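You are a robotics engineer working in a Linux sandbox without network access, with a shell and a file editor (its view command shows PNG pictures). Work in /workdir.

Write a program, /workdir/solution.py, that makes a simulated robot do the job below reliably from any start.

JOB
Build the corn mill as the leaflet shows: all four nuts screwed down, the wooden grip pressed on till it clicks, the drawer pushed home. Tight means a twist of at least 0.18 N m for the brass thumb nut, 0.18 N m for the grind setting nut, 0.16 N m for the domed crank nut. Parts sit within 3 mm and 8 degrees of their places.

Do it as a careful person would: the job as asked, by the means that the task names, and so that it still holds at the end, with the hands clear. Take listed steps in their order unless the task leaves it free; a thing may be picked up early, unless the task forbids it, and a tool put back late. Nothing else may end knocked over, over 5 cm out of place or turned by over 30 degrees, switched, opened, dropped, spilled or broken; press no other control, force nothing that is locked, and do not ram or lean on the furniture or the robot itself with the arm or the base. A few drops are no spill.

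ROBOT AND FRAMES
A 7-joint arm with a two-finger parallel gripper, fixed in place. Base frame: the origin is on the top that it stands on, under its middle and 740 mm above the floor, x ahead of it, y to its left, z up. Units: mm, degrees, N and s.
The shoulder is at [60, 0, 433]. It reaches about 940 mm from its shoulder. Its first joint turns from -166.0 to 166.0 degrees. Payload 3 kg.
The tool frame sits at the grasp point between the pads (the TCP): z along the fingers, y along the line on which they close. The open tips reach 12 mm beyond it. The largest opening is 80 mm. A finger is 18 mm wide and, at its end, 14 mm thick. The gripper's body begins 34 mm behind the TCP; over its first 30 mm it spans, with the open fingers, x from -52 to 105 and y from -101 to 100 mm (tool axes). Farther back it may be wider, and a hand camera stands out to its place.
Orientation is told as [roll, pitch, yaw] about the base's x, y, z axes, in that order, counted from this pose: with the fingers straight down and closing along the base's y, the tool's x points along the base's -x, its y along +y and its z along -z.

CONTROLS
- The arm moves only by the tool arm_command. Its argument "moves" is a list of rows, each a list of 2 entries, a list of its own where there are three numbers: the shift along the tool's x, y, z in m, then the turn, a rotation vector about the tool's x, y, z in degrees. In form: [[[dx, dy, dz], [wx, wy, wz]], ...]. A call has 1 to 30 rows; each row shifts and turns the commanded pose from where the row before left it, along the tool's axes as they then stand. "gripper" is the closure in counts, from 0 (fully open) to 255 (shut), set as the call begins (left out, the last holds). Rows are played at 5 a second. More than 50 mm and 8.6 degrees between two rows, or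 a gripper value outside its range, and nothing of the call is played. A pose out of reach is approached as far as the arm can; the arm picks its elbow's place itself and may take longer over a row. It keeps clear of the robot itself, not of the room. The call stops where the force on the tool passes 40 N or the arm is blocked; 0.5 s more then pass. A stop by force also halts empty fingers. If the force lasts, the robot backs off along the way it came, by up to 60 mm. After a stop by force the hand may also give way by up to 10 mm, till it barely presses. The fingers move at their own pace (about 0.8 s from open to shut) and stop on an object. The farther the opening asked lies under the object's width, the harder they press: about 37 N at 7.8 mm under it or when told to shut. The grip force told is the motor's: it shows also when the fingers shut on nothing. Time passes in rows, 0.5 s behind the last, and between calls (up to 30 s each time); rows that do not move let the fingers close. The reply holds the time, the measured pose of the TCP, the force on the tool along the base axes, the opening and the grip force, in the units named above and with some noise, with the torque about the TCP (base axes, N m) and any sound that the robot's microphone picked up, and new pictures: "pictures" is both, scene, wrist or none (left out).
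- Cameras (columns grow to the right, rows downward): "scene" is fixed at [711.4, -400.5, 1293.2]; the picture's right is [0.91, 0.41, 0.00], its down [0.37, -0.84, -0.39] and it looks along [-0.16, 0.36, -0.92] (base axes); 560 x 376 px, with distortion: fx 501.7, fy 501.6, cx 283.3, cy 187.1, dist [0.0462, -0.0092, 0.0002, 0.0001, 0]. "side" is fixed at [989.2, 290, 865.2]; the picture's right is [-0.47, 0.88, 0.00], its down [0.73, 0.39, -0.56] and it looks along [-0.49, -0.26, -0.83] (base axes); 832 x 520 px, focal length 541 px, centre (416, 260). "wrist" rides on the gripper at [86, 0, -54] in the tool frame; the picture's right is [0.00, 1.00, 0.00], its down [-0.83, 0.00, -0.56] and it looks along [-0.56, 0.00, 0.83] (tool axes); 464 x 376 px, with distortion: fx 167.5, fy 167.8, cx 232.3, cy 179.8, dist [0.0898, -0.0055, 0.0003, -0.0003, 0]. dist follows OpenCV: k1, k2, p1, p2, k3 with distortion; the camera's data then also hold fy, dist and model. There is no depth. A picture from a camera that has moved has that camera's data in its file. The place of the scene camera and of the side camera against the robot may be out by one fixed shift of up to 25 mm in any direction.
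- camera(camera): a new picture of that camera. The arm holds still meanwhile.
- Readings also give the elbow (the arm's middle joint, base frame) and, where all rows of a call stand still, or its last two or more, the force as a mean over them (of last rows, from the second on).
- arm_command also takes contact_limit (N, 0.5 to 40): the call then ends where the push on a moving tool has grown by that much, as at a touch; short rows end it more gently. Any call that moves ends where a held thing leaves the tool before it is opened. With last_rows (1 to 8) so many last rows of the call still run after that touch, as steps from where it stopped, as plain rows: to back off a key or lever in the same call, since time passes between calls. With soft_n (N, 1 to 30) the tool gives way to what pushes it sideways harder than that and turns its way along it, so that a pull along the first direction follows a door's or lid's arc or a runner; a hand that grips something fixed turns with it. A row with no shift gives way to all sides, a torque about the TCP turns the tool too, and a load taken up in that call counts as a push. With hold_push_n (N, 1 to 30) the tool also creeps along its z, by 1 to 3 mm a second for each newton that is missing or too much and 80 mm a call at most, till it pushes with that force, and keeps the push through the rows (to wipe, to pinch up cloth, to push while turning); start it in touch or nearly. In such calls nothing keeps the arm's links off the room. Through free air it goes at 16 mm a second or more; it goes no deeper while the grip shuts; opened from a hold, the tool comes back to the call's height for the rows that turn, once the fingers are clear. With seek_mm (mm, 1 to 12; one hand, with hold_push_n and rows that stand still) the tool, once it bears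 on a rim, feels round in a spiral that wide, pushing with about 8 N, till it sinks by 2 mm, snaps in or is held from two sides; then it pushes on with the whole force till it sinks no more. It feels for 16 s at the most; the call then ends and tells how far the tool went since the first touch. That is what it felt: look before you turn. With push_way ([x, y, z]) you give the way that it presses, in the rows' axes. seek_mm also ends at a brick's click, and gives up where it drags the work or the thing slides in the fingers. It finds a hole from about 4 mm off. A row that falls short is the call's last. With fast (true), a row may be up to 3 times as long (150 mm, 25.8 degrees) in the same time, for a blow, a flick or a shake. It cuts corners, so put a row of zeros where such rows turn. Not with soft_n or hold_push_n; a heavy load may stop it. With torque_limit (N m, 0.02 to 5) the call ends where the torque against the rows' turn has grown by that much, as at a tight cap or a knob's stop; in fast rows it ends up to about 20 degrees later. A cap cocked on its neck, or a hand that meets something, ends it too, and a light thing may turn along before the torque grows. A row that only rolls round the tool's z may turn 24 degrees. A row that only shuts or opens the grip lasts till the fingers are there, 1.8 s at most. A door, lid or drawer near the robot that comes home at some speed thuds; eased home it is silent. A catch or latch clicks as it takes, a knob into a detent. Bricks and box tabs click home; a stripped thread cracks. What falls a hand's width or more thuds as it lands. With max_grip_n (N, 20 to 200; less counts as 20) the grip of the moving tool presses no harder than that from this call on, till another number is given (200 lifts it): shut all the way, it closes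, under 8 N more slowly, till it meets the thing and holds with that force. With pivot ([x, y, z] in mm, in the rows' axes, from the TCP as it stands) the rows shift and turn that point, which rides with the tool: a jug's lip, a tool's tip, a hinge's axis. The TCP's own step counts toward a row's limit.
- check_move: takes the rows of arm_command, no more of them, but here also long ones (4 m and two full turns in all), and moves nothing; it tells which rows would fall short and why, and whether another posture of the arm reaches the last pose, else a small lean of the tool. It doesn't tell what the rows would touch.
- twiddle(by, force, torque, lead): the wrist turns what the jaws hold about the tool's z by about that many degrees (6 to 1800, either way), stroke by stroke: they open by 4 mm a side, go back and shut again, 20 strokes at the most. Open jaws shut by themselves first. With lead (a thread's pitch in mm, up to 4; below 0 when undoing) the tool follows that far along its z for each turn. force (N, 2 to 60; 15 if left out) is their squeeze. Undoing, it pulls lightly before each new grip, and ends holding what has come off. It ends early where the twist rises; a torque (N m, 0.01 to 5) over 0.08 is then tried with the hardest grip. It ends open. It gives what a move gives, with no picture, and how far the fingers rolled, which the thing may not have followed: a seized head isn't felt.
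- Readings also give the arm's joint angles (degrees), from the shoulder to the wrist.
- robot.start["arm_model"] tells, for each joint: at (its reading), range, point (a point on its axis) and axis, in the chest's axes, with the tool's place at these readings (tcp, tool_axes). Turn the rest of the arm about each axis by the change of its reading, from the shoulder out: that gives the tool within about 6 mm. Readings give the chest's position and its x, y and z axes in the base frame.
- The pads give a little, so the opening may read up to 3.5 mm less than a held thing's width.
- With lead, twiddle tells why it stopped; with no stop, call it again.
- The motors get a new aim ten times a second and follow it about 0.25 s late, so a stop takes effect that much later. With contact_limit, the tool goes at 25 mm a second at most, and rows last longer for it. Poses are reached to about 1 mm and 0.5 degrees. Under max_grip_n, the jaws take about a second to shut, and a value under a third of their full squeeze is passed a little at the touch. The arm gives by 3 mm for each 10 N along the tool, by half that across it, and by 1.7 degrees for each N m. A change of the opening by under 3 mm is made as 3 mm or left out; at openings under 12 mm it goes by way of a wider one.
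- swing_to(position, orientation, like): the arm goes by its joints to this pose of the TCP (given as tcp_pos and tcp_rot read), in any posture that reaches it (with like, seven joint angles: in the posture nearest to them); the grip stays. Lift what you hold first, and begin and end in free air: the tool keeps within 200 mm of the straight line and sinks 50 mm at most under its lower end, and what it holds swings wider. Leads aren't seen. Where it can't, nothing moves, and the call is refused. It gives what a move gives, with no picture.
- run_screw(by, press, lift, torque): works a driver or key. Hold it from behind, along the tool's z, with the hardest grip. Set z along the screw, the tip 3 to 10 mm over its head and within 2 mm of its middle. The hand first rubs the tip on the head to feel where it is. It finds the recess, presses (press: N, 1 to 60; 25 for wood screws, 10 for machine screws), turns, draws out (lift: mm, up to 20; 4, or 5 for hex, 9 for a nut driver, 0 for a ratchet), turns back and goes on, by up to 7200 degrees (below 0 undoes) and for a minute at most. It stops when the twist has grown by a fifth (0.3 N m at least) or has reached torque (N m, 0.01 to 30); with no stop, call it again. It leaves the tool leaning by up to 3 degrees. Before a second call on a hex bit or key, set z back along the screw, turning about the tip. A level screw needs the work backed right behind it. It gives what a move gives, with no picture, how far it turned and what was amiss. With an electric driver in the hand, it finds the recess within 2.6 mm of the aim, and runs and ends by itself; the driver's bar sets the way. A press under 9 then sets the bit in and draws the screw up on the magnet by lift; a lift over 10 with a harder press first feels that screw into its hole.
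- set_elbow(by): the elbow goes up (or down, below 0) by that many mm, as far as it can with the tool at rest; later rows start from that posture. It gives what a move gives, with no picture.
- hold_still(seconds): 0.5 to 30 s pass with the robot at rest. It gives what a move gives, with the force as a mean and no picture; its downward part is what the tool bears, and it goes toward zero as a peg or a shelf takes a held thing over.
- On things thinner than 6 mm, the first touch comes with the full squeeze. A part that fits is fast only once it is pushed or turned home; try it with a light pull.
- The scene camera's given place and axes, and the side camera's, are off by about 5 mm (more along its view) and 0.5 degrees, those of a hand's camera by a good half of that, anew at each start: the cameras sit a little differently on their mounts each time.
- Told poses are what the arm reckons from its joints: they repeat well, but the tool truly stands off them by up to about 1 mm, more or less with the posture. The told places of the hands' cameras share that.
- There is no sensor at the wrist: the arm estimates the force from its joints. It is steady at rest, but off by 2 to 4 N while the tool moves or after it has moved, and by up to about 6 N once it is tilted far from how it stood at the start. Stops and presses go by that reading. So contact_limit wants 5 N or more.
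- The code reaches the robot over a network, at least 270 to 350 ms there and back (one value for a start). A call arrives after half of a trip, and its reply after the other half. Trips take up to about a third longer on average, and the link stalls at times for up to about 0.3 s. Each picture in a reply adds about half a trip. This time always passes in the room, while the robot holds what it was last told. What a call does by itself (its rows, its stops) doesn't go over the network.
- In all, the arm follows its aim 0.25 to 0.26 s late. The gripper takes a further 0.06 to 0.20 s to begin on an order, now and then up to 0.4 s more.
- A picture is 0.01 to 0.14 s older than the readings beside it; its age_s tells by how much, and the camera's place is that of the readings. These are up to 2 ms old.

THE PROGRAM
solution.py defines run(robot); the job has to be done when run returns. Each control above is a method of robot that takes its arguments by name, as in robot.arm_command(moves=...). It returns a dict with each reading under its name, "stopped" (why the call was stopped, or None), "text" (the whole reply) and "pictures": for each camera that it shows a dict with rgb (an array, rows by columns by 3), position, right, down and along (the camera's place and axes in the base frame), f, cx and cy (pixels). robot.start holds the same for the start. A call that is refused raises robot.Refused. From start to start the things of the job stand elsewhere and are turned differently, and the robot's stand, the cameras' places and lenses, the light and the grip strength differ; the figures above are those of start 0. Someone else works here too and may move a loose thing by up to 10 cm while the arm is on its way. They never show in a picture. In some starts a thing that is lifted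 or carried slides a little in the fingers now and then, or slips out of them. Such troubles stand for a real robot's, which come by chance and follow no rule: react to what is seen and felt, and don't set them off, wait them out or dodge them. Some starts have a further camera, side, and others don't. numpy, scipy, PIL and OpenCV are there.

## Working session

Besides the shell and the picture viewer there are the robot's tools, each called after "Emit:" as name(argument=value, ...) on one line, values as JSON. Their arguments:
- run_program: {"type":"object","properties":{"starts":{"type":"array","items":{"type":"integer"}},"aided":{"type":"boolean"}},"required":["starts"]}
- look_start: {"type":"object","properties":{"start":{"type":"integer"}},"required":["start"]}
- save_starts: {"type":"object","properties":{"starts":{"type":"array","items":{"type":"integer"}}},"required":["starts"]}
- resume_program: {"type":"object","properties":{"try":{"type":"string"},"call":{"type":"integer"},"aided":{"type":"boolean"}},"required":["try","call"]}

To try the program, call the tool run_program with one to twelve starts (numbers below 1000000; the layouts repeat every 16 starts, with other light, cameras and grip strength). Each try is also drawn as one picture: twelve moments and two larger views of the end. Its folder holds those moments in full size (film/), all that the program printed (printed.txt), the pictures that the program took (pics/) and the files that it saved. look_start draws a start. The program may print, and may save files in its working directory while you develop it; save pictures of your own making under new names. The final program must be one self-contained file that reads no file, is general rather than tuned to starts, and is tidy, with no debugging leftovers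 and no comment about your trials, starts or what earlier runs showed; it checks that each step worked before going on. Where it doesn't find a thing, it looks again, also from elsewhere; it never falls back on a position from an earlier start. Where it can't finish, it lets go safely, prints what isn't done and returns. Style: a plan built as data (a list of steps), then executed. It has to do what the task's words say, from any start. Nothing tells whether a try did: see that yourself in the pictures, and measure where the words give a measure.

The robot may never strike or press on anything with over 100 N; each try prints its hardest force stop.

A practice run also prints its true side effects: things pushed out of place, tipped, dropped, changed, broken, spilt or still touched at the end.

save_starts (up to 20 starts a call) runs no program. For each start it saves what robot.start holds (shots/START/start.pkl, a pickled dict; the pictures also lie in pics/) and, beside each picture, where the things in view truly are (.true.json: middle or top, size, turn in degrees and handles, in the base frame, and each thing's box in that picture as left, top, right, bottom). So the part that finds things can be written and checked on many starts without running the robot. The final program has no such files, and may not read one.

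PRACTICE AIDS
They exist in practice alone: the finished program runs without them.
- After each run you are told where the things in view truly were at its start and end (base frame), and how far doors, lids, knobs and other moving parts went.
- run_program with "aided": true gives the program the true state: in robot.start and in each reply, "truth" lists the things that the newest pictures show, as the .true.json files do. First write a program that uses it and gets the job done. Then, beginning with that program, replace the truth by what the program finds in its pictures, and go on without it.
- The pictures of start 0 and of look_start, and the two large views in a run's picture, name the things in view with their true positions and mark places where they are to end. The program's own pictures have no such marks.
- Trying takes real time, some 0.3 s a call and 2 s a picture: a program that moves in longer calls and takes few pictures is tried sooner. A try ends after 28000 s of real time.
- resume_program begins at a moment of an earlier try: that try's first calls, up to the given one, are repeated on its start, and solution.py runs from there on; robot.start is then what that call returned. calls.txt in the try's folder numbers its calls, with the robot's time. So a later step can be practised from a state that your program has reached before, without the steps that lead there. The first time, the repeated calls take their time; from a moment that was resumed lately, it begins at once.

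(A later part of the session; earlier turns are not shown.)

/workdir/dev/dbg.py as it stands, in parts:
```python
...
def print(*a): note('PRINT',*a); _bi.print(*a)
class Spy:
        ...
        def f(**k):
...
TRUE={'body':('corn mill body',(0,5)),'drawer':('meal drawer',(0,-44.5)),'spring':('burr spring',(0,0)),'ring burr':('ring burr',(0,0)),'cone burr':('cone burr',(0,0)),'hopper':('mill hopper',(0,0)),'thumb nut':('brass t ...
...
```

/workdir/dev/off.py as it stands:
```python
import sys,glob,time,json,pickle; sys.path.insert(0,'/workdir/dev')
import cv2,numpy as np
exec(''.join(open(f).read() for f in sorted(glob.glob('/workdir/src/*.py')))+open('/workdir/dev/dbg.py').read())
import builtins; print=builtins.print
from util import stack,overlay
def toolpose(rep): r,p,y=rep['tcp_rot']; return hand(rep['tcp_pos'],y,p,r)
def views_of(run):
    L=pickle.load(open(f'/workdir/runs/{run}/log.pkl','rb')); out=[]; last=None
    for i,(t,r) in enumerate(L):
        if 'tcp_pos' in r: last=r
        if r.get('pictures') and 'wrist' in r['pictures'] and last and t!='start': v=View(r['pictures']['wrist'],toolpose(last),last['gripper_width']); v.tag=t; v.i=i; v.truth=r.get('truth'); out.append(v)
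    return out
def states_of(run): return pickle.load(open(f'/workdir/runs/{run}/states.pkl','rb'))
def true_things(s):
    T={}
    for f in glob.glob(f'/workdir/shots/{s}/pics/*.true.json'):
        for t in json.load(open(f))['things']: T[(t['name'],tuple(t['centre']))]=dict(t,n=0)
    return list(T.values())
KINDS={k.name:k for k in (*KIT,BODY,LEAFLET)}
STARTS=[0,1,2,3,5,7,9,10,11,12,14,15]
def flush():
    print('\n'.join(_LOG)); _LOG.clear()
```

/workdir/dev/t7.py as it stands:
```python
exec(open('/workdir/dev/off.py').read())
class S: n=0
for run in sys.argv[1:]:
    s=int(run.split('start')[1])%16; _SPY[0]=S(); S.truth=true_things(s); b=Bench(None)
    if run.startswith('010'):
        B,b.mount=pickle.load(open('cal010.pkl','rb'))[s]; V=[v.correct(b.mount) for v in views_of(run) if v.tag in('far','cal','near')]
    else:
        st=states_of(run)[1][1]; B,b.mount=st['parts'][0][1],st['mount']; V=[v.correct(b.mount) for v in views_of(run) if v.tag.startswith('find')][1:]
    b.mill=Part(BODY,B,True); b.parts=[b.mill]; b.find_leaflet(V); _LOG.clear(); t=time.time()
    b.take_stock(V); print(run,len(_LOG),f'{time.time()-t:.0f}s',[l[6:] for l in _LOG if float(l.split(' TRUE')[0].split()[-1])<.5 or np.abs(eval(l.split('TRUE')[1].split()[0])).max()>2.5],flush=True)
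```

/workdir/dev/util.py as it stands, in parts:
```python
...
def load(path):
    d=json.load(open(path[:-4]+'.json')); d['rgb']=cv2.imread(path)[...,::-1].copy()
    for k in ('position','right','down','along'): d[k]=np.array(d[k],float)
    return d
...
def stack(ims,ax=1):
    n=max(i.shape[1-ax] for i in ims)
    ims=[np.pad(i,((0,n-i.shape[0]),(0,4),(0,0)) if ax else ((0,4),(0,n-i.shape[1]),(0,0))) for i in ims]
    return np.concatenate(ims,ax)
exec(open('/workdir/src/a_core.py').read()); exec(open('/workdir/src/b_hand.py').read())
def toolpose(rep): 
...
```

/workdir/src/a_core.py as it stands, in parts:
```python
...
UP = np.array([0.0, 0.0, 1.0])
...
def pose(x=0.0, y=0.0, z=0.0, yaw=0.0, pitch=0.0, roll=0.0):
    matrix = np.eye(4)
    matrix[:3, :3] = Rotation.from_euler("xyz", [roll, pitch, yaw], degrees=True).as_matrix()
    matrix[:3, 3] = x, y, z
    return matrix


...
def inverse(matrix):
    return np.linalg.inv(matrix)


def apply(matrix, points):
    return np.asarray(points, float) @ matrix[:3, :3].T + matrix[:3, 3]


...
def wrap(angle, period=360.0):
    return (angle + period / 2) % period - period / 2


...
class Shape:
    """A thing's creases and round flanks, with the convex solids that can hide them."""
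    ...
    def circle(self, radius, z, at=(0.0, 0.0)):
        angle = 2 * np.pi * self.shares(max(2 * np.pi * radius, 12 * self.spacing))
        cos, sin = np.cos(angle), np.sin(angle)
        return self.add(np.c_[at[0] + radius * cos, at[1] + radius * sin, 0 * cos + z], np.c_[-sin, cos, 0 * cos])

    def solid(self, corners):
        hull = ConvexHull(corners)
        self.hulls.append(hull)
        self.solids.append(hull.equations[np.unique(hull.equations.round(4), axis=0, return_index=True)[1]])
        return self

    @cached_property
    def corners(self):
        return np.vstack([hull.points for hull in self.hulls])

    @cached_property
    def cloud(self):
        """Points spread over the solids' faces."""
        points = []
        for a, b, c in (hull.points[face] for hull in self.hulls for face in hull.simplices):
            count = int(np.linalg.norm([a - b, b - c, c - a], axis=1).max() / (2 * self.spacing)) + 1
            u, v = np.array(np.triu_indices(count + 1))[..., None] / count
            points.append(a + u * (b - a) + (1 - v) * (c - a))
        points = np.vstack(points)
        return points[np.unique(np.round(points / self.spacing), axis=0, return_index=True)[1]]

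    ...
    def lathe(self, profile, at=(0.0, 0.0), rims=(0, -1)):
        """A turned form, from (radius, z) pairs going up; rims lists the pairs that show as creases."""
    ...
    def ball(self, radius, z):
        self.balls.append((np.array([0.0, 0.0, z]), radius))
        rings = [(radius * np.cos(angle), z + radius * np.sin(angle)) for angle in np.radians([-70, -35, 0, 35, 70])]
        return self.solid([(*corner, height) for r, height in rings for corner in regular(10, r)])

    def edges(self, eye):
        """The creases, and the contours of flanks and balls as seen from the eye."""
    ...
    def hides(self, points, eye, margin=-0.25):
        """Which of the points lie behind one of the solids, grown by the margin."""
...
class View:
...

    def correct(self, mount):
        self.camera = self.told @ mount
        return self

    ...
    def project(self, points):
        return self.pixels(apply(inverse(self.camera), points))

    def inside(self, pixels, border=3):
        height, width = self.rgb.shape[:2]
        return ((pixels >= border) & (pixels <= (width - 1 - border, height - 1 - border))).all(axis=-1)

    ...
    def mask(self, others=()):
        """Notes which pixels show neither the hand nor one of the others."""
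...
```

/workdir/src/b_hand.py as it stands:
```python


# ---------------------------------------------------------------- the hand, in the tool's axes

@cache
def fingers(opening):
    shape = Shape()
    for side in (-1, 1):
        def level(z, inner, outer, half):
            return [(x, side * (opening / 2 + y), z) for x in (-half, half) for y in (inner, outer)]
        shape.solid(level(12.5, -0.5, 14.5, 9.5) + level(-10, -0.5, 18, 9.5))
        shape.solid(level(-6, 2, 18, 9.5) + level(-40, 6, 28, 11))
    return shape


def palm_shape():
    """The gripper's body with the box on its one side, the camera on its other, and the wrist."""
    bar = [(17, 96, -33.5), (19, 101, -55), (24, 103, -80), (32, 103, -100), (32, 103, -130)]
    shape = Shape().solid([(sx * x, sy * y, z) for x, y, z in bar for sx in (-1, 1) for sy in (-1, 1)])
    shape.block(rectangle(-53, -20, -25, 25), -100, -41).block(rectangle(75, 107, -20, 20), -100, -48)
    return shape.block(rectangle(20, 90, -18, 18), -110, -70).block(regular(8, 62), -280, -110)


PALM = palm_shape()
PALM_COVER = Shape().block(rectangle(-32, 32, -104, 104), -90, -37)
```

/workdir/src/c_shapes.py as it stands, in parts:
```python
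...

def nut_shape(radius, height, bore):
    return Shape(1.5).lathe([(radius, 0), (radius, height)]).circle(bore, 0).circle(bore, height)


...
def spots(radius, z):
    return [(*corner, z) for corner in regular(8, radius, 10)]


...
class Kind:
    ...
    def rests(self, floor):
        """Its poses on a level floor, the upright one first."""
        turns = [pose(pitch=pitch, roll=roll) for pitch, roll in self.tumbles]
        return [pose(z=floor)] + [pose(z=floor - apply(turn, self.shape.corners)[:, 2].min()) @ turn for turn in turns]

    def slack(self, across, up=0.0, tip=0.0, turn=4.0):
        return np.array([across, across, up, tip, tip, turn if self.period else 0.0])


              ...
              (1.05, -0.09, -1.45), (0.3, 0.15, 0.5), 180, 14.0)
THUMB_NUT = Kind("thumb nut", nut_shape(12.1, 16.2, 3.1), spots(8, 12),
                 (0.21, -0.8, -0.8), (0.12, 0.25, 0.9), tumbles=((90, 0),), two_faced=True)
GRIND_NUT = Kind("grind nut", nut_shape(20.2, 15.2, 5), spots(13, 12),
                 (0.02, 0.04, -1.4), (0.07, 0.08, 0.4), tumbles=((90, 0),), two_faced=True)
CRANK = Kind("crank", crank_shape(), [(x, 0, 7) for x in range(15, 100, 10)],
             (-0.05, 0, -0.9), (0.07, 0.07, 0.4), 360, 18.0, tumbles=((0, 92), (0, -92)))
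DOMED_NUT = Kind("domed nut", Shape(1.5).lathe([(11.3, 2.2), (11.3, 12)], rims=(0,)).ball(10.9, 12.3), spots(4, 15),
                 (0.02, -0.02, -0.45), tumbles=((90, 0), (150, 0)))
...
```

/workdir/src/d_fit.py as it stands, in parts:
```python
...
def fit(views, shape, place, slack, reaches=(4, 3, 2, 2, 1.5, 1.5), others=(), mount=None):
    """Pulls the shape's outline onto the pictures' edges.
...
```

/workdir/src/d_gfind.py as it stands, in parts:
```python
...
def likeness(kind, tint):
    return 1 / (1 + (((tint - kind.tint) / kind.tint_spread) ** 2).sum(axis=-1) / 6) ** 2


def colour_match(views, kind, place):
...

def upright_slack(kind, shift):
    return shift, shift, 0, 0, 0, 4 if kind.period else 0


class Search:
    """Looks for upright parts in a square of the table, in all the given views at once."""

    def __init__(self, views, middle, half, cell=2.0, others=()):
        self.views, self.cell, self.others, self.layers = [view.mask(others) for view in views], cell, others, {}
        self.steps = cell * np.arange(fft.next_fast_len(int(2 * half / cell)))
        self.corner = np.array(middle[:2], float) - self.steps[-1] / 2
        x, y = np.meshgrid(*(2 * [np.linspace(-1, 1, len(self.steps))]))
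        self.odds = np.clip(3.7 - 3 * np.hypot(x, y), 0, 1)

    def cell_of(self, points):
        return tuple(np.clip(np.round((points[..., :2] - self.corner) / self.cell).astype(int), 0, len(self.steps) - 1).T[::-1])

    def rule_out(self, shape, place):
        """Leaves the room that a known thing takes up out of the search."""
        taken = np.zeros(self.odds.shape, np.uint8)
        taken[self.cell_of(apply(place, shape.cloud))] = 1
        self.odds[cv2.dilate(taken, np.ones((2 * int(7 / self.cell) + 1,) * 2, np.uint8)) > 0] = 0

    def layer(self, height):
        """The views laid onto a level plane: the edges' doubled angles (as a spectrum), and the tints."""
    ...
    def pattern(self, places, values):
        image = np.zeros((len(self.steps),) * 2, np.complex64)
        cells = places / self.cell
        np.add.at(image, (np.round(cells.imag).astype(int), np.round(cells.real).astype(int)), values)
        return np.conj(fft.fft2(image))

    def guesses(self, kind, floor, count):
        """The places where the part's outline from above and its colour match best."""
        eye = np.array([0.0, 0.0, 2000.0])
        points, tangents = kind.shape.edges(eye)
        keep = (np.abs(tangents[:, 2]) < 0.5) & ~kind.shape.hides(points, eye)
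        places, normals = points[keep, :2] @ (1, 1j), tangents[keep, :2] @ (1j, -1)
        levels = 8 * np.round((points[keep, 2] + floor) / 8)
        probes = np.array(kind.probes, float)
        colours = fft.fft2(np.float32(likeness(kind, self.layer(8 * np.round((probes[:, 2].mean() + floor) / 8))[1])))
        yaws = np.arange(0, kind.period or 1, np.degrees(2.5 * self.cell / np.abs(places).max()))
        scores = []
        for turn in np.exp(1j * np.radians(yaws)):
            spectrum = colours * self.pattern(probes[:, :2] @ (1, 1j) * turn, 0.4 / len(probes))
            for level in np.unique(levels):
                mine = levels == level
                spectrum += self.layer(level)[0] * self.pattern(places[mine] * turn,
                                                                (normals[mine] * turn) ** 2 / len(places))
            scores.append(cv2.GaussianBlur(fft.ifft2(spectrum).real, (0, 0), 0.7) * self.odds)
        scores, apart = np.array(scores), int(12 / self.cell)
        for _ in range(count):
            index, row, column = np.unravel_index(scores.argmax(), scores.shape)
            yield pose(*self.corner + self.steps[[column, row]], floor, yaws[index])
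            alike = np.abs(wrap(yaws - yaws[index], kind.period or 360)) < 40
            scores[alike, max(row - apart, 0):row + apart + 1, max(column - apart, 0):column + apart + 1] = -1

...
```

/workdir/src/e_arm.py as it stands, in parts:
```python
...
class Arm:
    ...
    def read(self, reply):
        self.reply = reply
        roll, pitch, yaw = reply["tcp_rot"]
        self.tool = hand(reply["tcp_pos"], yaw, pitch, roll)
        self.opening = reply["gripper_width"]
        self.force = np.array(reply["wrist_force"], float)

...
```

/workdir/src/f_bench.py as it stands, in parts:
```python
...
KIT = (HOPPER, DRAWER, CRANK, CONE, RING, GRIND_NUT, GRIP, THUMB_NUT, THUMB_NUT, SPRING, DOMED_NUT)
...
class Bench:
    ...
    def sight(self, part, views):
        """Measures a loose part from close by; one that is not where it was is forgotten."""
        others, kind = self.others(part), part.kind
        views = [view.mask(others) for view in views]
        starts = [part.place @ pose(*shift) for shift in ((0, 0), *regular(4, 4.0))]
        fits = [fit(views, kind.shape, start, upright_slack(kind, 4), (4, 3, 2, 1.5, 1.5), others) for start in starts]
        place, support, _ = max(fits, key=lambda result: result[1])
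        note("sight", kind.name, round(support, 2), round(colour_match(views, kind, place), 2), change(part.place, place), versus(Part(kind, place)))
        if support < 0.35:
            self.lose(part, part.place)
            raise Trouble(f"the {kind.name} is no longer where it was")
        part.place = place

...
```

View /workdir/start0/pics/000_side.png

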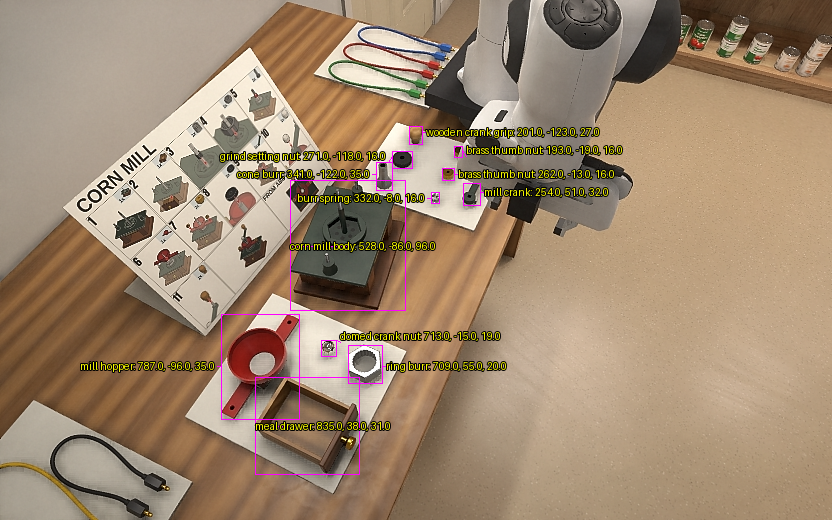

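```bash
cd /workdir && cp -r src /tmp/src_v3 && python3 - <<'E'
import re
p='src/c_shapes.py'; s=open(p).read()
s=s.replace('''def nut_shape(radius, height, bore):
    return Shape(1.5).lathe([(radius, 0), (radius, height)]).circle(bore, 0).circle(bore, height)
''','''def nut_shape(bore, collar, collar_height, head, height):
    shape = Shape(1.5).lathe([(collar, 0), (collar, collar_height)], rims=(0,)).circle(bore, 0)
    return shape.lathe([(head, collar_height), (head, height)]).circle(bore, height)


def domed_nut_shape():
    shape = Shape(1.5).lathe([(7.7, 0), (7.7, 3.5)], rims=(0,)).circle(3.1, 0)
    return shape.lathe([(11.5, 3.5), (11.5, 14.8)], rims=(0,)).ball(10.8, 12.5)
''')
s=s.replace('''nut_shape(12.1, 16.2, 3.1), spots(8, 12),
                 (0.21, -0.8, -0.8), (0.12, 0.25, 0.9), tumbles=((90, 0),), two_faced=True)''','''nut_shape(3.1, 6, 5.5, 12.3, 16.2), spots(8, 12),
                 (0.21, -0.8, -0.8), (0.12, 0.25, 0.9), tumbles=((90, 0), (180, 0)))''')
s=s.replace('''nut_shape(20.2, 15.2, 5), spots(13, 12),
                 (0.02, 0.04, -1.4), (0.07, 0.08, 0.4), tumbles=((90, 0),), two_faced=True)''','''nut_shape(5, 9.8, 4, 20.3, 15.2), spots(13, 12),
                 (0.02, 0.04, -1.4), (0.07, 0.08, 0.4), tumbles=((90, 0), (180, 0)))''')
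s=s.replace('''Shape(1.5).lathe([(11.3, 2.2), (11.3, 12)], rims=(0,)).ball(10.9, 12.3), spots(4, 15),''','''domed_nut_shape(), spots(4, 15),''')
s=s.replace('''        turns = [pose(pitch=pitch, roll=roll) for pitch, roll in self.tumbles]
''','''        turns = [pose(pitch=pitch, roll=roll) @ pose(*-self.middle) for pitch, roll in self.tumbles]
''')
open(p,'w').write(s)
p='src/d_gfind.py'; s=open(p).read()
s=s.replace('''def upright_slack(kind, shift):
    return shift, shift, 0, 0, 0, 4 if kind.period else 0


''','')
s=s[:s.index('    def guesses(')]+'''    def guesses(self, kind, rest, count):
        """Where the outline and the colour of a part that rests that way match best from above, as (score, place)."""
        eye = apply(inverse(rest), 2000 * UP)
        points, tangents = kind.shape.edges(eye)
        keep = (np.abs(tangents @ rest[2, :3]) < 0.5) & ~kind.shape.hides(points, eye)
        points, tangents, probes = apply(rest, points[keep]), tangents[keep] @ rest[:3, :3].T, apply(rest, kind.probes)
        places, normals, levels = points[:, :2] @ (1, 1j), tangents[:, :2] @ (1j, -1), 8 * np.round(points[:, 2] / 8)
        colours = fft.fft2(np.float32(likeness(kind, self.layer(8 * np.round(probes[:, 2].mean() / 8))[1])))
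        period = kind.period if abs(rest[2, 2]) > 0.99 else 360
        yaws = np.arange(0, period or 1, np.degrees(min(2.5 * self.cell / np.abs(places).max(), 0.3)))
        scores = []
        for turn in np.exp(1j * np.radians(yaws)):
            spectrum = colours * self.pattern(probes[:, :2] @ (1, 1j) * turn, 0.4 / len(probes))
            for level in np.unique(levels):
                mine = levels == level
                spectrum += self.layer(level)[0] * self.pattern(places[mine] * turn,
                                                                (normals[mine] * turn) ** 2 / len(places))
            scores.append(cv2.GaussianBlur(fft.ifft2(spectrum).real, (0, 0), 0.7) * self.odds)
        scores, apart = np.array(scores), int(12 / self.cell)
        for _ in range(count):
            index, row, column = np.unravel_index(scores.argmax(), scores.shape)
            yield scores.max(), pose(*self.corner + self.steps[[column, row]], 0, yaws[index]) @ rest
            alike = np.abs(wrap(yaws - yaws[index], period or 360)) < 40
            scores[alike, max(row - apart, 0):row + apart + 1, max(column - apart, 0):column + apart + 1] = -1

    def weigh(self, kind, place, slack):
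        """Fits a guess to the nearest views; returns its merit and its place."""
        seeing = [view for view in self.views if colour_match([view], kind, place) > 0]
        views = sorted(seeing, key=lambda view: np.linalg.norm(view.camera[:3, 3] - place[:3, 3]))[:4]
        if not views:
            return 0.0, place
        scale = max(1.0, views[0].focal[0] / np.linalg.norm(views[0].camera[:3, 3] - place[:3, 3]))
        place, support, _ = fit(views, kind.shape, place, slack, np.array([4, 3, 2, 1.5]) * scale, self.others)
        return support * (0.3 + 0.7 * colour_match(views, kind, place)) * self.odds[self.cell_of(place[:3, 3])], place

    def find(self, kind, count):
        """(merit, place) pairs for a part that stands as it was laid out, the best first."""
        found = [self.weigh(kind, place, kind.slack(6)) for _, place in self.guesses(kind, pose(z=kind.laid_out), count)]
        return best_first(found)
'''
s=s.replace('''class Search:
    """Looks for upright parts''','''def best_first(pairs):
    return sorted(pairs, key=lambda pair: -pair[0])


class Search:
    """Looks for parts''')
open(p,'w').write(s)
p='src/f_bench.py'; s=open(p).read()
s=s.replace('upright_slack(kind, 4)','kind.slack(4)')
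open(p,'w').write(s)
E
cd dev && (time python3 t7.py 017_start0 017_start1 017_start10 017_start12 017_start2 017_start21 017_start22 > /tmp/a.txt 2>&1 &  python3 t7.py 017_start24 017_start27 017_start3 018_start5 018_start4 018_start7 018_start9 018_start14 > /tmp/b.txt 2>&1; wait; cat /tmp/a.txt /tmp/b.txt)
```

```text
017_start0 11 12s []
017_start1 11 12s ['domed nut 0.42 TRUE[635.6,105.3,0.0]']
017_start10 11 11s []
017_start12 11 12s ['domed nut 0.39 TRUE[325.8,-246.0,0.0]']
017_start2 11 11s ['domed nut 0.41 TRUE[-3.1,5.2,0.0]']
017_start21 11 11s ['domed nut 0.48 TRUE[633.5,98.5,0.0]']
017_start22 10 12s ['domed nut 0.39 TRUE[422.2,-50.1,0.0]']
017_start24 11 12s ['domed nut 0.51 TRUE[618.6,131.9,0.0]']
017_start27 11 12s ['domed nut 0.44 TRUE[-277.0,109.3,0.0]']
017_start3 11 12s ['domed nut 0.45 TRUE[246.3,-355.5,0.0]']
Traceback (most recent call last):
  File "/workdir/dev/t7.py", line 8, in <module>
    st=states_of(run)[1][1]; B,b.mount=st['parts'][0][1],st['mount']; V=[v.correct(b.mount) for v in views_of(run) if v.tag.startswith('find')][1:]
       ~~~~~~~~~~~~~~^^^
KeyError: 1
real	1m34.536s
user	1m28.134s
sys	0m5.769s
```

```bash
cd /workdir && grep -n -E "found|sight dom|PRINT" runs/018_start5/log.txt | cut -c1-150 | tail -22; python3 - <<'E'
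import pickle
D=pickle.load(open('/workdir/dev/drops018.pkl','rb'))
for i,d in enumerate(D): print(i,d['s'],d['name'],d['R'],d['C'],d['L'],d['k'])
E
```

```text
32:found hopper 0.71 TRUE[-1.5,1.0,0.0] y0
33:found drawer 0.8 TRUE[-2.9,0.3,0.0] y0
34:found crank 0.74 TRUE[-2.3,0.7,0.0] y1
35:found cone burr 0.77 TRUE[-0.6,-1.4,0.0]
36:found ring burr 0.71 TRUE[-2.3,-0.2,0.0] y1
37:found grind nut 0.59 TRUE[-1.3,-0.8,0.0]
38:found wooden grip 0.66 TRUE[-1.1,-1.7,0.0]
39:found thumb nut 0.64 TRUE[-1.9,-1.5,0.0]
40:found thumb nut 0.63 TRUE[-1.7,-0.5,0.0]
41:found spring 0.69 TRUE[-2.1,-1.1,0.0]
42:found domed nut 0.55 TRUE[631.5,96.5,0.0]
94:sight domed nut 0.25 0.29 [-1.4,-1.3,0.0,0.0,0.0,0.0] TRUE[632.9,97.8,0.0]
95:PRINT set the domed nut on the spindle: the domed nut is no longer where it was
111:found domed nut 0.51 TRUE[634.7,107.5,0.0]
132:sight domed nut 0.34 0.67 [1.4,-5.6,0.0,0.0,0.0,0.0] TRUE[633.3,113.0,0.0]
133:PRINT set the domed nut on the spindle: the domed nut is no longer where it was
0 0 drawer [30, 32, 34] [38, 40] [([818.0, 40.0, 31.0], 0, -177.0, [8.0, 54.0])] 128
1 0 spring [52, 54, 56] [60, 62] [([332.0, -7.0, 16.0], 0, -174.0, [8.0, 24.0])] 150
2 0 ring burr [78, 80, 82] [85, 87] [([735.0, 14.0, 34.0], 90, 26.0, [-5.0, 73.0])] 176
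3 0 cone burr [100, 102, 104] [107, 109] [([513.0, -98.0, 118.0], 10, -173.0, [88.0, 148.0])] 198
4 0 hopper [122, 124, 126] [129, 131] [([748.0, -90.0, 35.0], 4, -172.0, [7.0, 62.0])] 220
5 1 drawer [33, 35, 37] [41, 43] [([680.0, 75.0, 28.0], 6, -169.0, [-2.0, 58.0])] 131
6 1 spring [56, 58, 60] [63, 65] [([512.0, -12.0, 8.0], 180, -166.0, [0.0, 16.0])] 154
7 1 ring burr [77, 79, 81] [85, 87] [([792.0, 38.0, 20.0], 0, -176.0, [8.0, 32.0])] 175
8 1 cone burr [100, 102, 104] [108, 110] [([413.0, -112.0, 21.0], 99, 71.0, [-5.0, 47.0])] 198
9 1 hopper [123, 125, 127] [131, 133] [([794.0, -110.0, 69.0], 22, -178.0, [14.0, 125.0])] 221
10 2 spring [30, 32, 34] [37, 39] [([220.0, -439.0, 88.0], 90, -172.0, [77.0, 100.0])] 128
11 2 ring burr [52, 54, 56] [59, 61] [([297.0, -511.0, 104.0], 26, 99.0, [76.0, 131.0])] 150
12 2 cone burr [74, 76, 78] [81, 83] [([173.0, -452.0, 111.0], 22, 116.0, [78.0, 144.0])] 172
13 2 crank [98, 100, 102] [106, 108] [([210.0, -264.0, 22.0], 0, 150.0, [8.0, 36.0])] 196
14 2 wooden grip [136, 138, 140] [144, 146] [([36.0, -352.0, 27.0], 0, 139.0, [8.0, 47.0])] 234
15 3 spring [30, 32, 34] [37, 39] [([211.0, -443.0, 100.0], 0, 140.0, [92.0, 108.0])] 128
16 3 cone burr [111, 113, 115] [118, 120] [([121.0, -350.0, 21.0], 99, -123.0, [-7.0, 49.0])] 209
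17 3 crank [135, 137, 139] [142, 144] [([305.0, -338.0, 12.0], 92, -65.0, [-3.0, 27.0])] 233
18 3 wooden grip [168, 170, 172] [175, 177] [([90.0, -484.0, 19.0], 0, 165.0, [0.0, 39.0])] 266
19 9 thumb nut [49, 51, 53] [56, 58] [([378.0, -23.0, 21.0], 90, -157.0, [5.0, 37.0])] 147
20 9 grind nut [71, 73, 75] [78, 80] [([502.0, -134.0, 117.0], 180, 27.0, [109.0, 124.0])] 169
21 9 crank [96, 98, 100] [103, 105] [([453.0, -32.0, 22.0], 0, -136.0, [8.0, 36.0])] 194
22 9 domed nut [118, 120, 122] [125, 127] [([652.0, -100.0, 122.0], 138, 66.0, [104.0, 139.0])] 216
23 9 wooden grip [140, 142, 144] [148, 150] [([392.0, -176.0, 27.0], 0, -178.0, [8.0, 47.0])] 238
24 9 thumb nut [166, 168, 170] [174, 176] [([378.0, -23.0, 21.0], 90, -157.0, [5.0, 37.0]), ([408.0, -44.0, 16.0], 0, -179.0, [8.0, 24.0])] 264
25 11 thumb nut [49, 51, 53] [56, 58] [([476.0, -100.0, 8.0], 0, 177.0, [0.0, 16.0])] 147
26 11 grind nut [71, 73, 75] [79, 81] [([331.0, -139.0, 16.0], 0, -180.0, [8.0, 23.0])] 169
27 11 crank [94, 96, 98] [101, 103] [([519.0, 22.0, 14.0], 0, -133.0, [0.0, 28.0])] 192
28 11 domed nut [119, 121, 123] [127, 129] [([770.0, -107.0, 20.0], 90, 113.0, [4.0, 36.0])] 217
29 11 wooden grip [142, 144, 146] [150, 152] [([407.0, -198.0, 27.0], 0, -168.0, [8.0, 47.0])] 240
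30 11 thumb nut [168, 170, 172] [175, 177] [([476.0, -100.0, 8.0], 0, 177.0, [0.0, 16.0]), ([598.0, -114.0, 119.0], 3, -179.0, [110.0, 127.0])] 266
31 12 thumb nut [49, 51, 53] [57, 59] [([161.0, -291.0, 16.0], 0, 131.0, [8.0, 24.0])] 147
32 12 grind nut [75, 77, 79] [83, 85] [([98.0, -372.0, 16.0], 0, 136.0, [8.0, 23.0])] 173
33 12 crank [98, 100, 102] [106, 108] [([205.0, -227.0, 32.0], 0, 132.0, [18.0, 46.0])] 196
34 12 domed nut [124, 126, 128] [131, 133] [([505.0, -618.0, 20.0], 90, 42.0, [3.0, 37.0])] 222
35 12 wooden grip [146, 148, 150] [154, 156] [([52.0, -367.0, 27.0], 0, 137.0, [8.0, 47.0])] 244
36 12 thumb nut [174, 176, 178] [182, 184] [([161.0, -291.0, 16.0], 0, 131.0, [8.0, 24.0]), ([116.0, -231.0, 16.0], 0, 135.0, [8.0, 24.0])] 272
37 14 grind nut [63, 65, 67] [70, 72] [([433.0, -137.0, 13.0], 18, -173.0, [-1.0, 27.0])] 161
38 14 crank [85, 87, 89] [92, 94] [([400.0, -11.0, 22.0], 0, -96.0, [8.0, 36.0])] 183
39 14 domed nut [110, 112, 114] [117, 119] [([530.0, 19.0, 12.0], 153, 144.0, [-6.0, 30.0])] 208
40 14 wooden grip [132, 134, 136] [140, 142] [([282.0, -161.0, 27.0], 0, -171.0, [8.0, 47.0])] 230
41 14 thumb nut [167, 169, 171] [175, 177] [([356.0, -64.0, 16.0], 0, 170.0, [8.0, 24.0]), ([478.0, -84.0, 88.0], 0, -175.0, [80.0, 96.0])] 265
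42 15 spring [30, 32, 34] [37, 39] [([520.0, -157.0, 88.0], 0, 180.0, [80.0, 96.0])] 128
43 15 ring burr [52, 54, 56] [59, 61] [([642.0, -167.0, 92.0], 0, 152.0, [80.0, 104.0])] 150
44 15 cone burr [74, 76, 78] [81, 83] [([467.0, -210.0, 28.0], 60, -155.0, [-5.0, 62.0])] 172
45 15 crank [96, 98, 100] [103, 105] [([462.0, -112.0, 19.0], 6, -134.0, [-1.0, 38.0])] 194
46 15 wooden grip [130, 132, 134] [138, 140] [([330.0, -275.0, 13.0], 76, 127.0, [-8.0, 35.0])] 228
```

```bash
cd /workdir/dev && sed -n 42,51p util.py && cat > t14.py <<'E'
# dome in survey views
exec(open('/workdir/dev/off.py').read())
def survey_of(run):
    S=states_of(run); st=S[min(k for k in S if k>0)][1]; V=[v.correct(st['mount']) for v in views_of(run) if v.tag.startswith('find')][-8:]
    return st,V
if __name__=='__main__':
  rows=[]
  for run in sys.argv[1:]:
    st,V=survey_of(run); s=int(run.split('start')[1])%16
    t=[t for t in true_things(s) if 'domed' in t['name']][0]; P=pose(*t['centre'][:2],8)
    V=sorted([v for v in V if v.inside(v.project(P[:3,3]))],key=lambda v:np.linalg.norm(v.camera[:3,3]-P[:3,3]))[:4]
    P,sup,_=fit(V,DOMED_NUT.shape,P,DOMED_NUT.slack(3))
    ims=[]
    for v in V:
        c=v.project(P[:3,3]+10*UP).round().astype(int); im=cv2.getRectSubPix(v.rgb[...,::-1].copy(),(32,32),tuple(map(float,c))); ims.append(cv2.resize(im,None,fx=4,fy=4,interpolation=cv2.INTER_CUBIC))
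    rows.append(stack(ims,0)); print(run,round(sup,2),round(colour_match([v.mask() for v in V],DOMED_NUT,P),2),(P[:2,3]-t['centre'][:2]).round(1))
  cv2.imwrite('t.png',stack(rows))
E
python3 t14.py 017_start0 017_start1 017_start10 017_start12 017_start2 017_start21 017_start22 017_start24 017_start27 017_start3 018_start5
```

```text
def overlay(v,items,box=None,sc=4,gamma=.7,pad=12):
    pts=[v.outline(s,T,*o)[2] if len(s.points) else np.zeros((0,2)) for s,T,*o in items]; al=np.vstack(pts)
    if box is None:
        if not len(al): return np.zeros((20,20,3),np.uint8)
        box=[max(0,int(al[:,0].min())-pad),max(0,int(al[:,1].min())-pad),int(al[:,0].max())+pad,int(al[:,1].max())+pad]
    x0,y0,x1,y1=box
    c=cv2.resize(v.rgb[y0:y1,x0:x1,::-1],None,fx=sc,fy=sc,interpolation=cv2.INTER_CUBIC)
    c=(255*(c/255.)**gamma).astype(np.uint8).copy()
    for p in al: cv2.circle(c,(int((p[0]-x0+.5)*sc*16-8),int((p[1]-y0+.5)*sc*16-8)),14,(255,0,255),-1,cv2.LINE_AA,4)
    return c
017_start0 0.62 0.93 [ 0.3 -0.3]
017_start1 0.48 0.82 [1.1 0.3]
017_start10 0.62 0.87 [1.1 0.2]
017_start12 0.57 0.85 [-0.2 -1.4]
017_start2 0.54 0.88 [0.3 0. ]
017_start21 0.6 0.94 [ 0.4 -0. ]
017_start22 0.43 0.97 [0.5 1.2]
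017_start24 0.45 0.94 [ 0.6 -0.7]
017_start27 0.52 0.91 [0.5 0.2]
017_start3 0.53 0.97 [ 0.2 -1.9]
018_start5 0.52 0.85 [-0.3 -1.1]
```

View /workdir/dev/t.png

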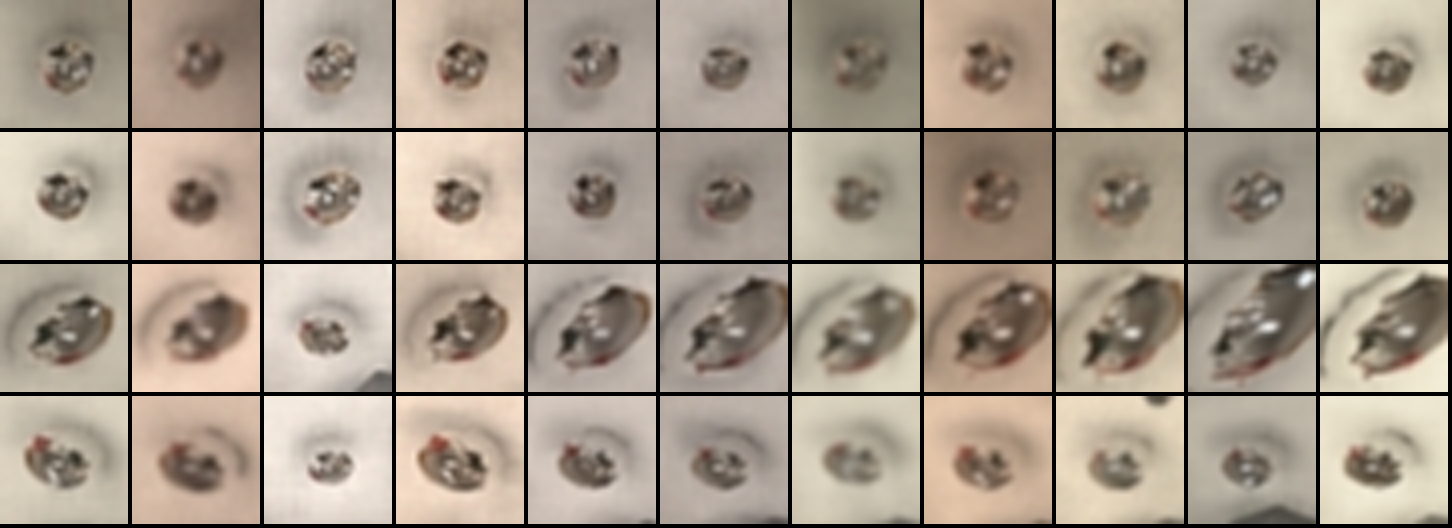

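```bash
cd /workdir && python3 - <<'E'
p='src/d_gfind.py'; s=open(p).read()
s=s.replace("~kind.shape.hides(points, eye)","~kind.shape.hides(points, eye, -1.0)")
s=s.replace('''def best_first(''','''def standing_out(views, kind, place):
    """How free of edges the pictures are just round the part's outline (0 to 1)."""
    calm = []
    for view in views:
        outline = cv2.convexHull(np.int32(view.project(apply(place, kind.shape.corners)).round()))
        inner, outer = (cv2.polylines(cv2.fillConvexPoly(np.zeros(view.clear.shape, np.uint8), outline, 1),
                                      [outline], True, 1, 2 * width) for width in (2, 5))
        calm.extend(view.calm[(outer > inner) & (view.clear > 0.9)])
    return float(np.mean(calm)) if calm else 0.0


def best_first(''')
open(p,'w').write(s)
p='src/a_core.py'; s=open(p).read()
s=s.replace('''    def correct(self, mount):''','''    @cached_property
    def calm(self):
        """Near 1 where the picture is plain, near 0 on edges."""
        logs = np.log(self.image + 25)
        return 1 / (1 + (cv2.Sobel(logs, -1, 1, 0) ** 2 + cv2.Sobel(logs, -1, 0, 1) ** 2).sum(axis=2) / 0.36)

    def correct(self, mount):''')
open(p,'w').write(s)
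E
cd dev && cat > t15.py <<'E'
# inventory features: true vs false candidates
__name__='x'; exec(open('/workdir/dev/t14.py').read())
out=[]
for run in sys.argv[2:]:
    st,V=survey_of(run); s=int(run.split('start')[1])%16; TT=true_things(s)
    oth=[(KINDS[n].shape,p) for n,p,f in st['parts'] if n in('body','leaflet')]
    S=Search(V,oth[0][1][:2,3],500,2.0,oth)
    for sh,p in oth: S.rule_out(sh,p)
    for k in dict.fromkeys(KIT):
        n,off=TRUE[k.name]; TP=[(pose(*t['centre'][:2],0,t['yaw'])@pose(*off))[:2,3] for t in TT if t['name']==n]
        for r,(sc,P) in enumerate(S.guesses(k,pose(z=k.laid_out),4 if k.period else 12)):
            views=sorted([v for v in S.views if colour_match([v],k,P)>0],key=lambda v:np.linalg.norm(v.camera[:3,3]-P[:3,3]))[:4]
            if not views: continue
            P,sup,_=fit(views,k.shape,P,k.slack(6),(4,3,2,1.5),oth)
            d=min(np.linalg.norm(P[:2,3]-t) for t in TP); anyp=min(np.linalg.norm(P[:2,3]-t['centre'][:2])-max(t['size'][:2])/2 for t in TT if t['name'] in [v[0] for v in TRUE.values()])
            out.append((run,k.name,r,sc,sup,colour_match(views,k,P),standing_out(views,k,P),d,anyp,len(views),*P[:2,3]))
pickle.dump(out,open(sys.argv[1],'wb'))
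E
(python3 t15.py /tmp/a.pkl 017_start0 017_start1 017_start10 017_start12 017_start2 017_start21 017_start22 018_start15 &  python3 t15.py /tmp/b.pkl 017_start24 017_start27 017_start3 018_start5 018_start4 018_start7 018_start9 018_start14; wait); python3 - <<'E'
import pickle,numpy as np
D=pickle.load(open('/tmp/a.pkl','rb'))+pickle.load(open('/tmp/b.pkl','rb'))
for k in dict.fromkeys(d[1] for d in D):
    T={};F={}
    for d in D:
        if d[1]!=k: continue
        m=d[4]*(.3+.7*d[5]); e=(m,d[6],d[2],m*d[6],d[9],d[10],d[11])
        if d[7]<4: T[d[0]]=max(T.get(d[0],(0,)),e)
        elif d[8]>10: F.setdefault(d[0],[]).append(e)
    t=np.array(list(T.values())); f=np.array(sum(F.values(),[]))
    print(k,len(T),'TRUE m',t[:,0].min().round(2),'calm',t[:,1].min().round(2),t[:,1].mean().round(2),'rank',t[:,2].max(),'mc',t[:,3].min().round(2),'| FALSE',*([f[:,0].max().round(2),f[f[:,3].argsort()[-2:]].round(2).tolist()] if len(f) else []))
E
```

```text
hopper 16 TRUE m 0.59 calm 0.6 0.64 rank 0.0 mc 0.39 | FALSE
drawer 16 TRUE m 0.64 calm 0.65 0.68 rank 1.0 mc 0.41 | FALSE
crank 16 TRUE m 0.56 calm 0.43 0.52 rank 2.0 mc 0.32 | FALSE
cone burr 16 TRUE m 0.69 calm 0.79 0.84 rank 0.0 mc 0.59 | FALSE 0.29 [[0.18, 0.64, 9.0, 0.12, 4.0, 356.25, -170.75], [0.18, 0.68, 11.0, 0.12, 4.0, 80.03, -68.6]]
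ring burr 16 TRUE m 0.56 calm 0.73 0.77 rank 0.0 mc 0.42 | FALSE
grind nut 16 TRUE m 0.64 calm 0.7 0.73 rank 0.0 mc 0.46 | FALSE 0.45 [[0.24, 0.56, 8.0, 0.14, 3.0, 103.03, -53.01], [0.19, 0.72, 7.0, 0.14, 3.0, 52.83, -57.52]]
wooden grip 14 TRUE m 0.61 calm 0.61 0.65 rank 6.0 mc 0.38 | FALSE 0.43 [[0.35, 0.7, 9.0, 0.24, 1.0, 40.57, -186.71], [0.43, 0.77, 4.0, 0.33, 1.0, 871.53, -454.11]]
thumb nut 16 TRUE m 0.75 calm 0.56 0.64 rank 1.0 mc 0.42 | FALSE 0.24 [[0.15, 0.74, 10.0, 0.11, 2.0, -66.37, -514.74], [0.24, 0.54, 4.0, 0.13, 2.0, 3.62, -220.56]]
spring 16 TRUE m 0.57 calm 0.78 0.83 rank 0.0 mc 0.45 | FALSE 0.29 [[0.28, 0.59, 1.0, 0.16, 4.0, 358.22, -196.61], [0.29, 0.67, 4.0, 0.2, 4.0, 390.86, -132.35]]
domed nut 16 TRUE m 0.38 calm 0.75 0.79 rank 0.0 mc 0.31 | FALSE 0.6 [[0.56, 0.46, 5.0, 0.26, 2.0, 153.8, -136.42], [0.6, 0.44, 5.0, 0.26, 2.0, 147.35, -151.74]]
```

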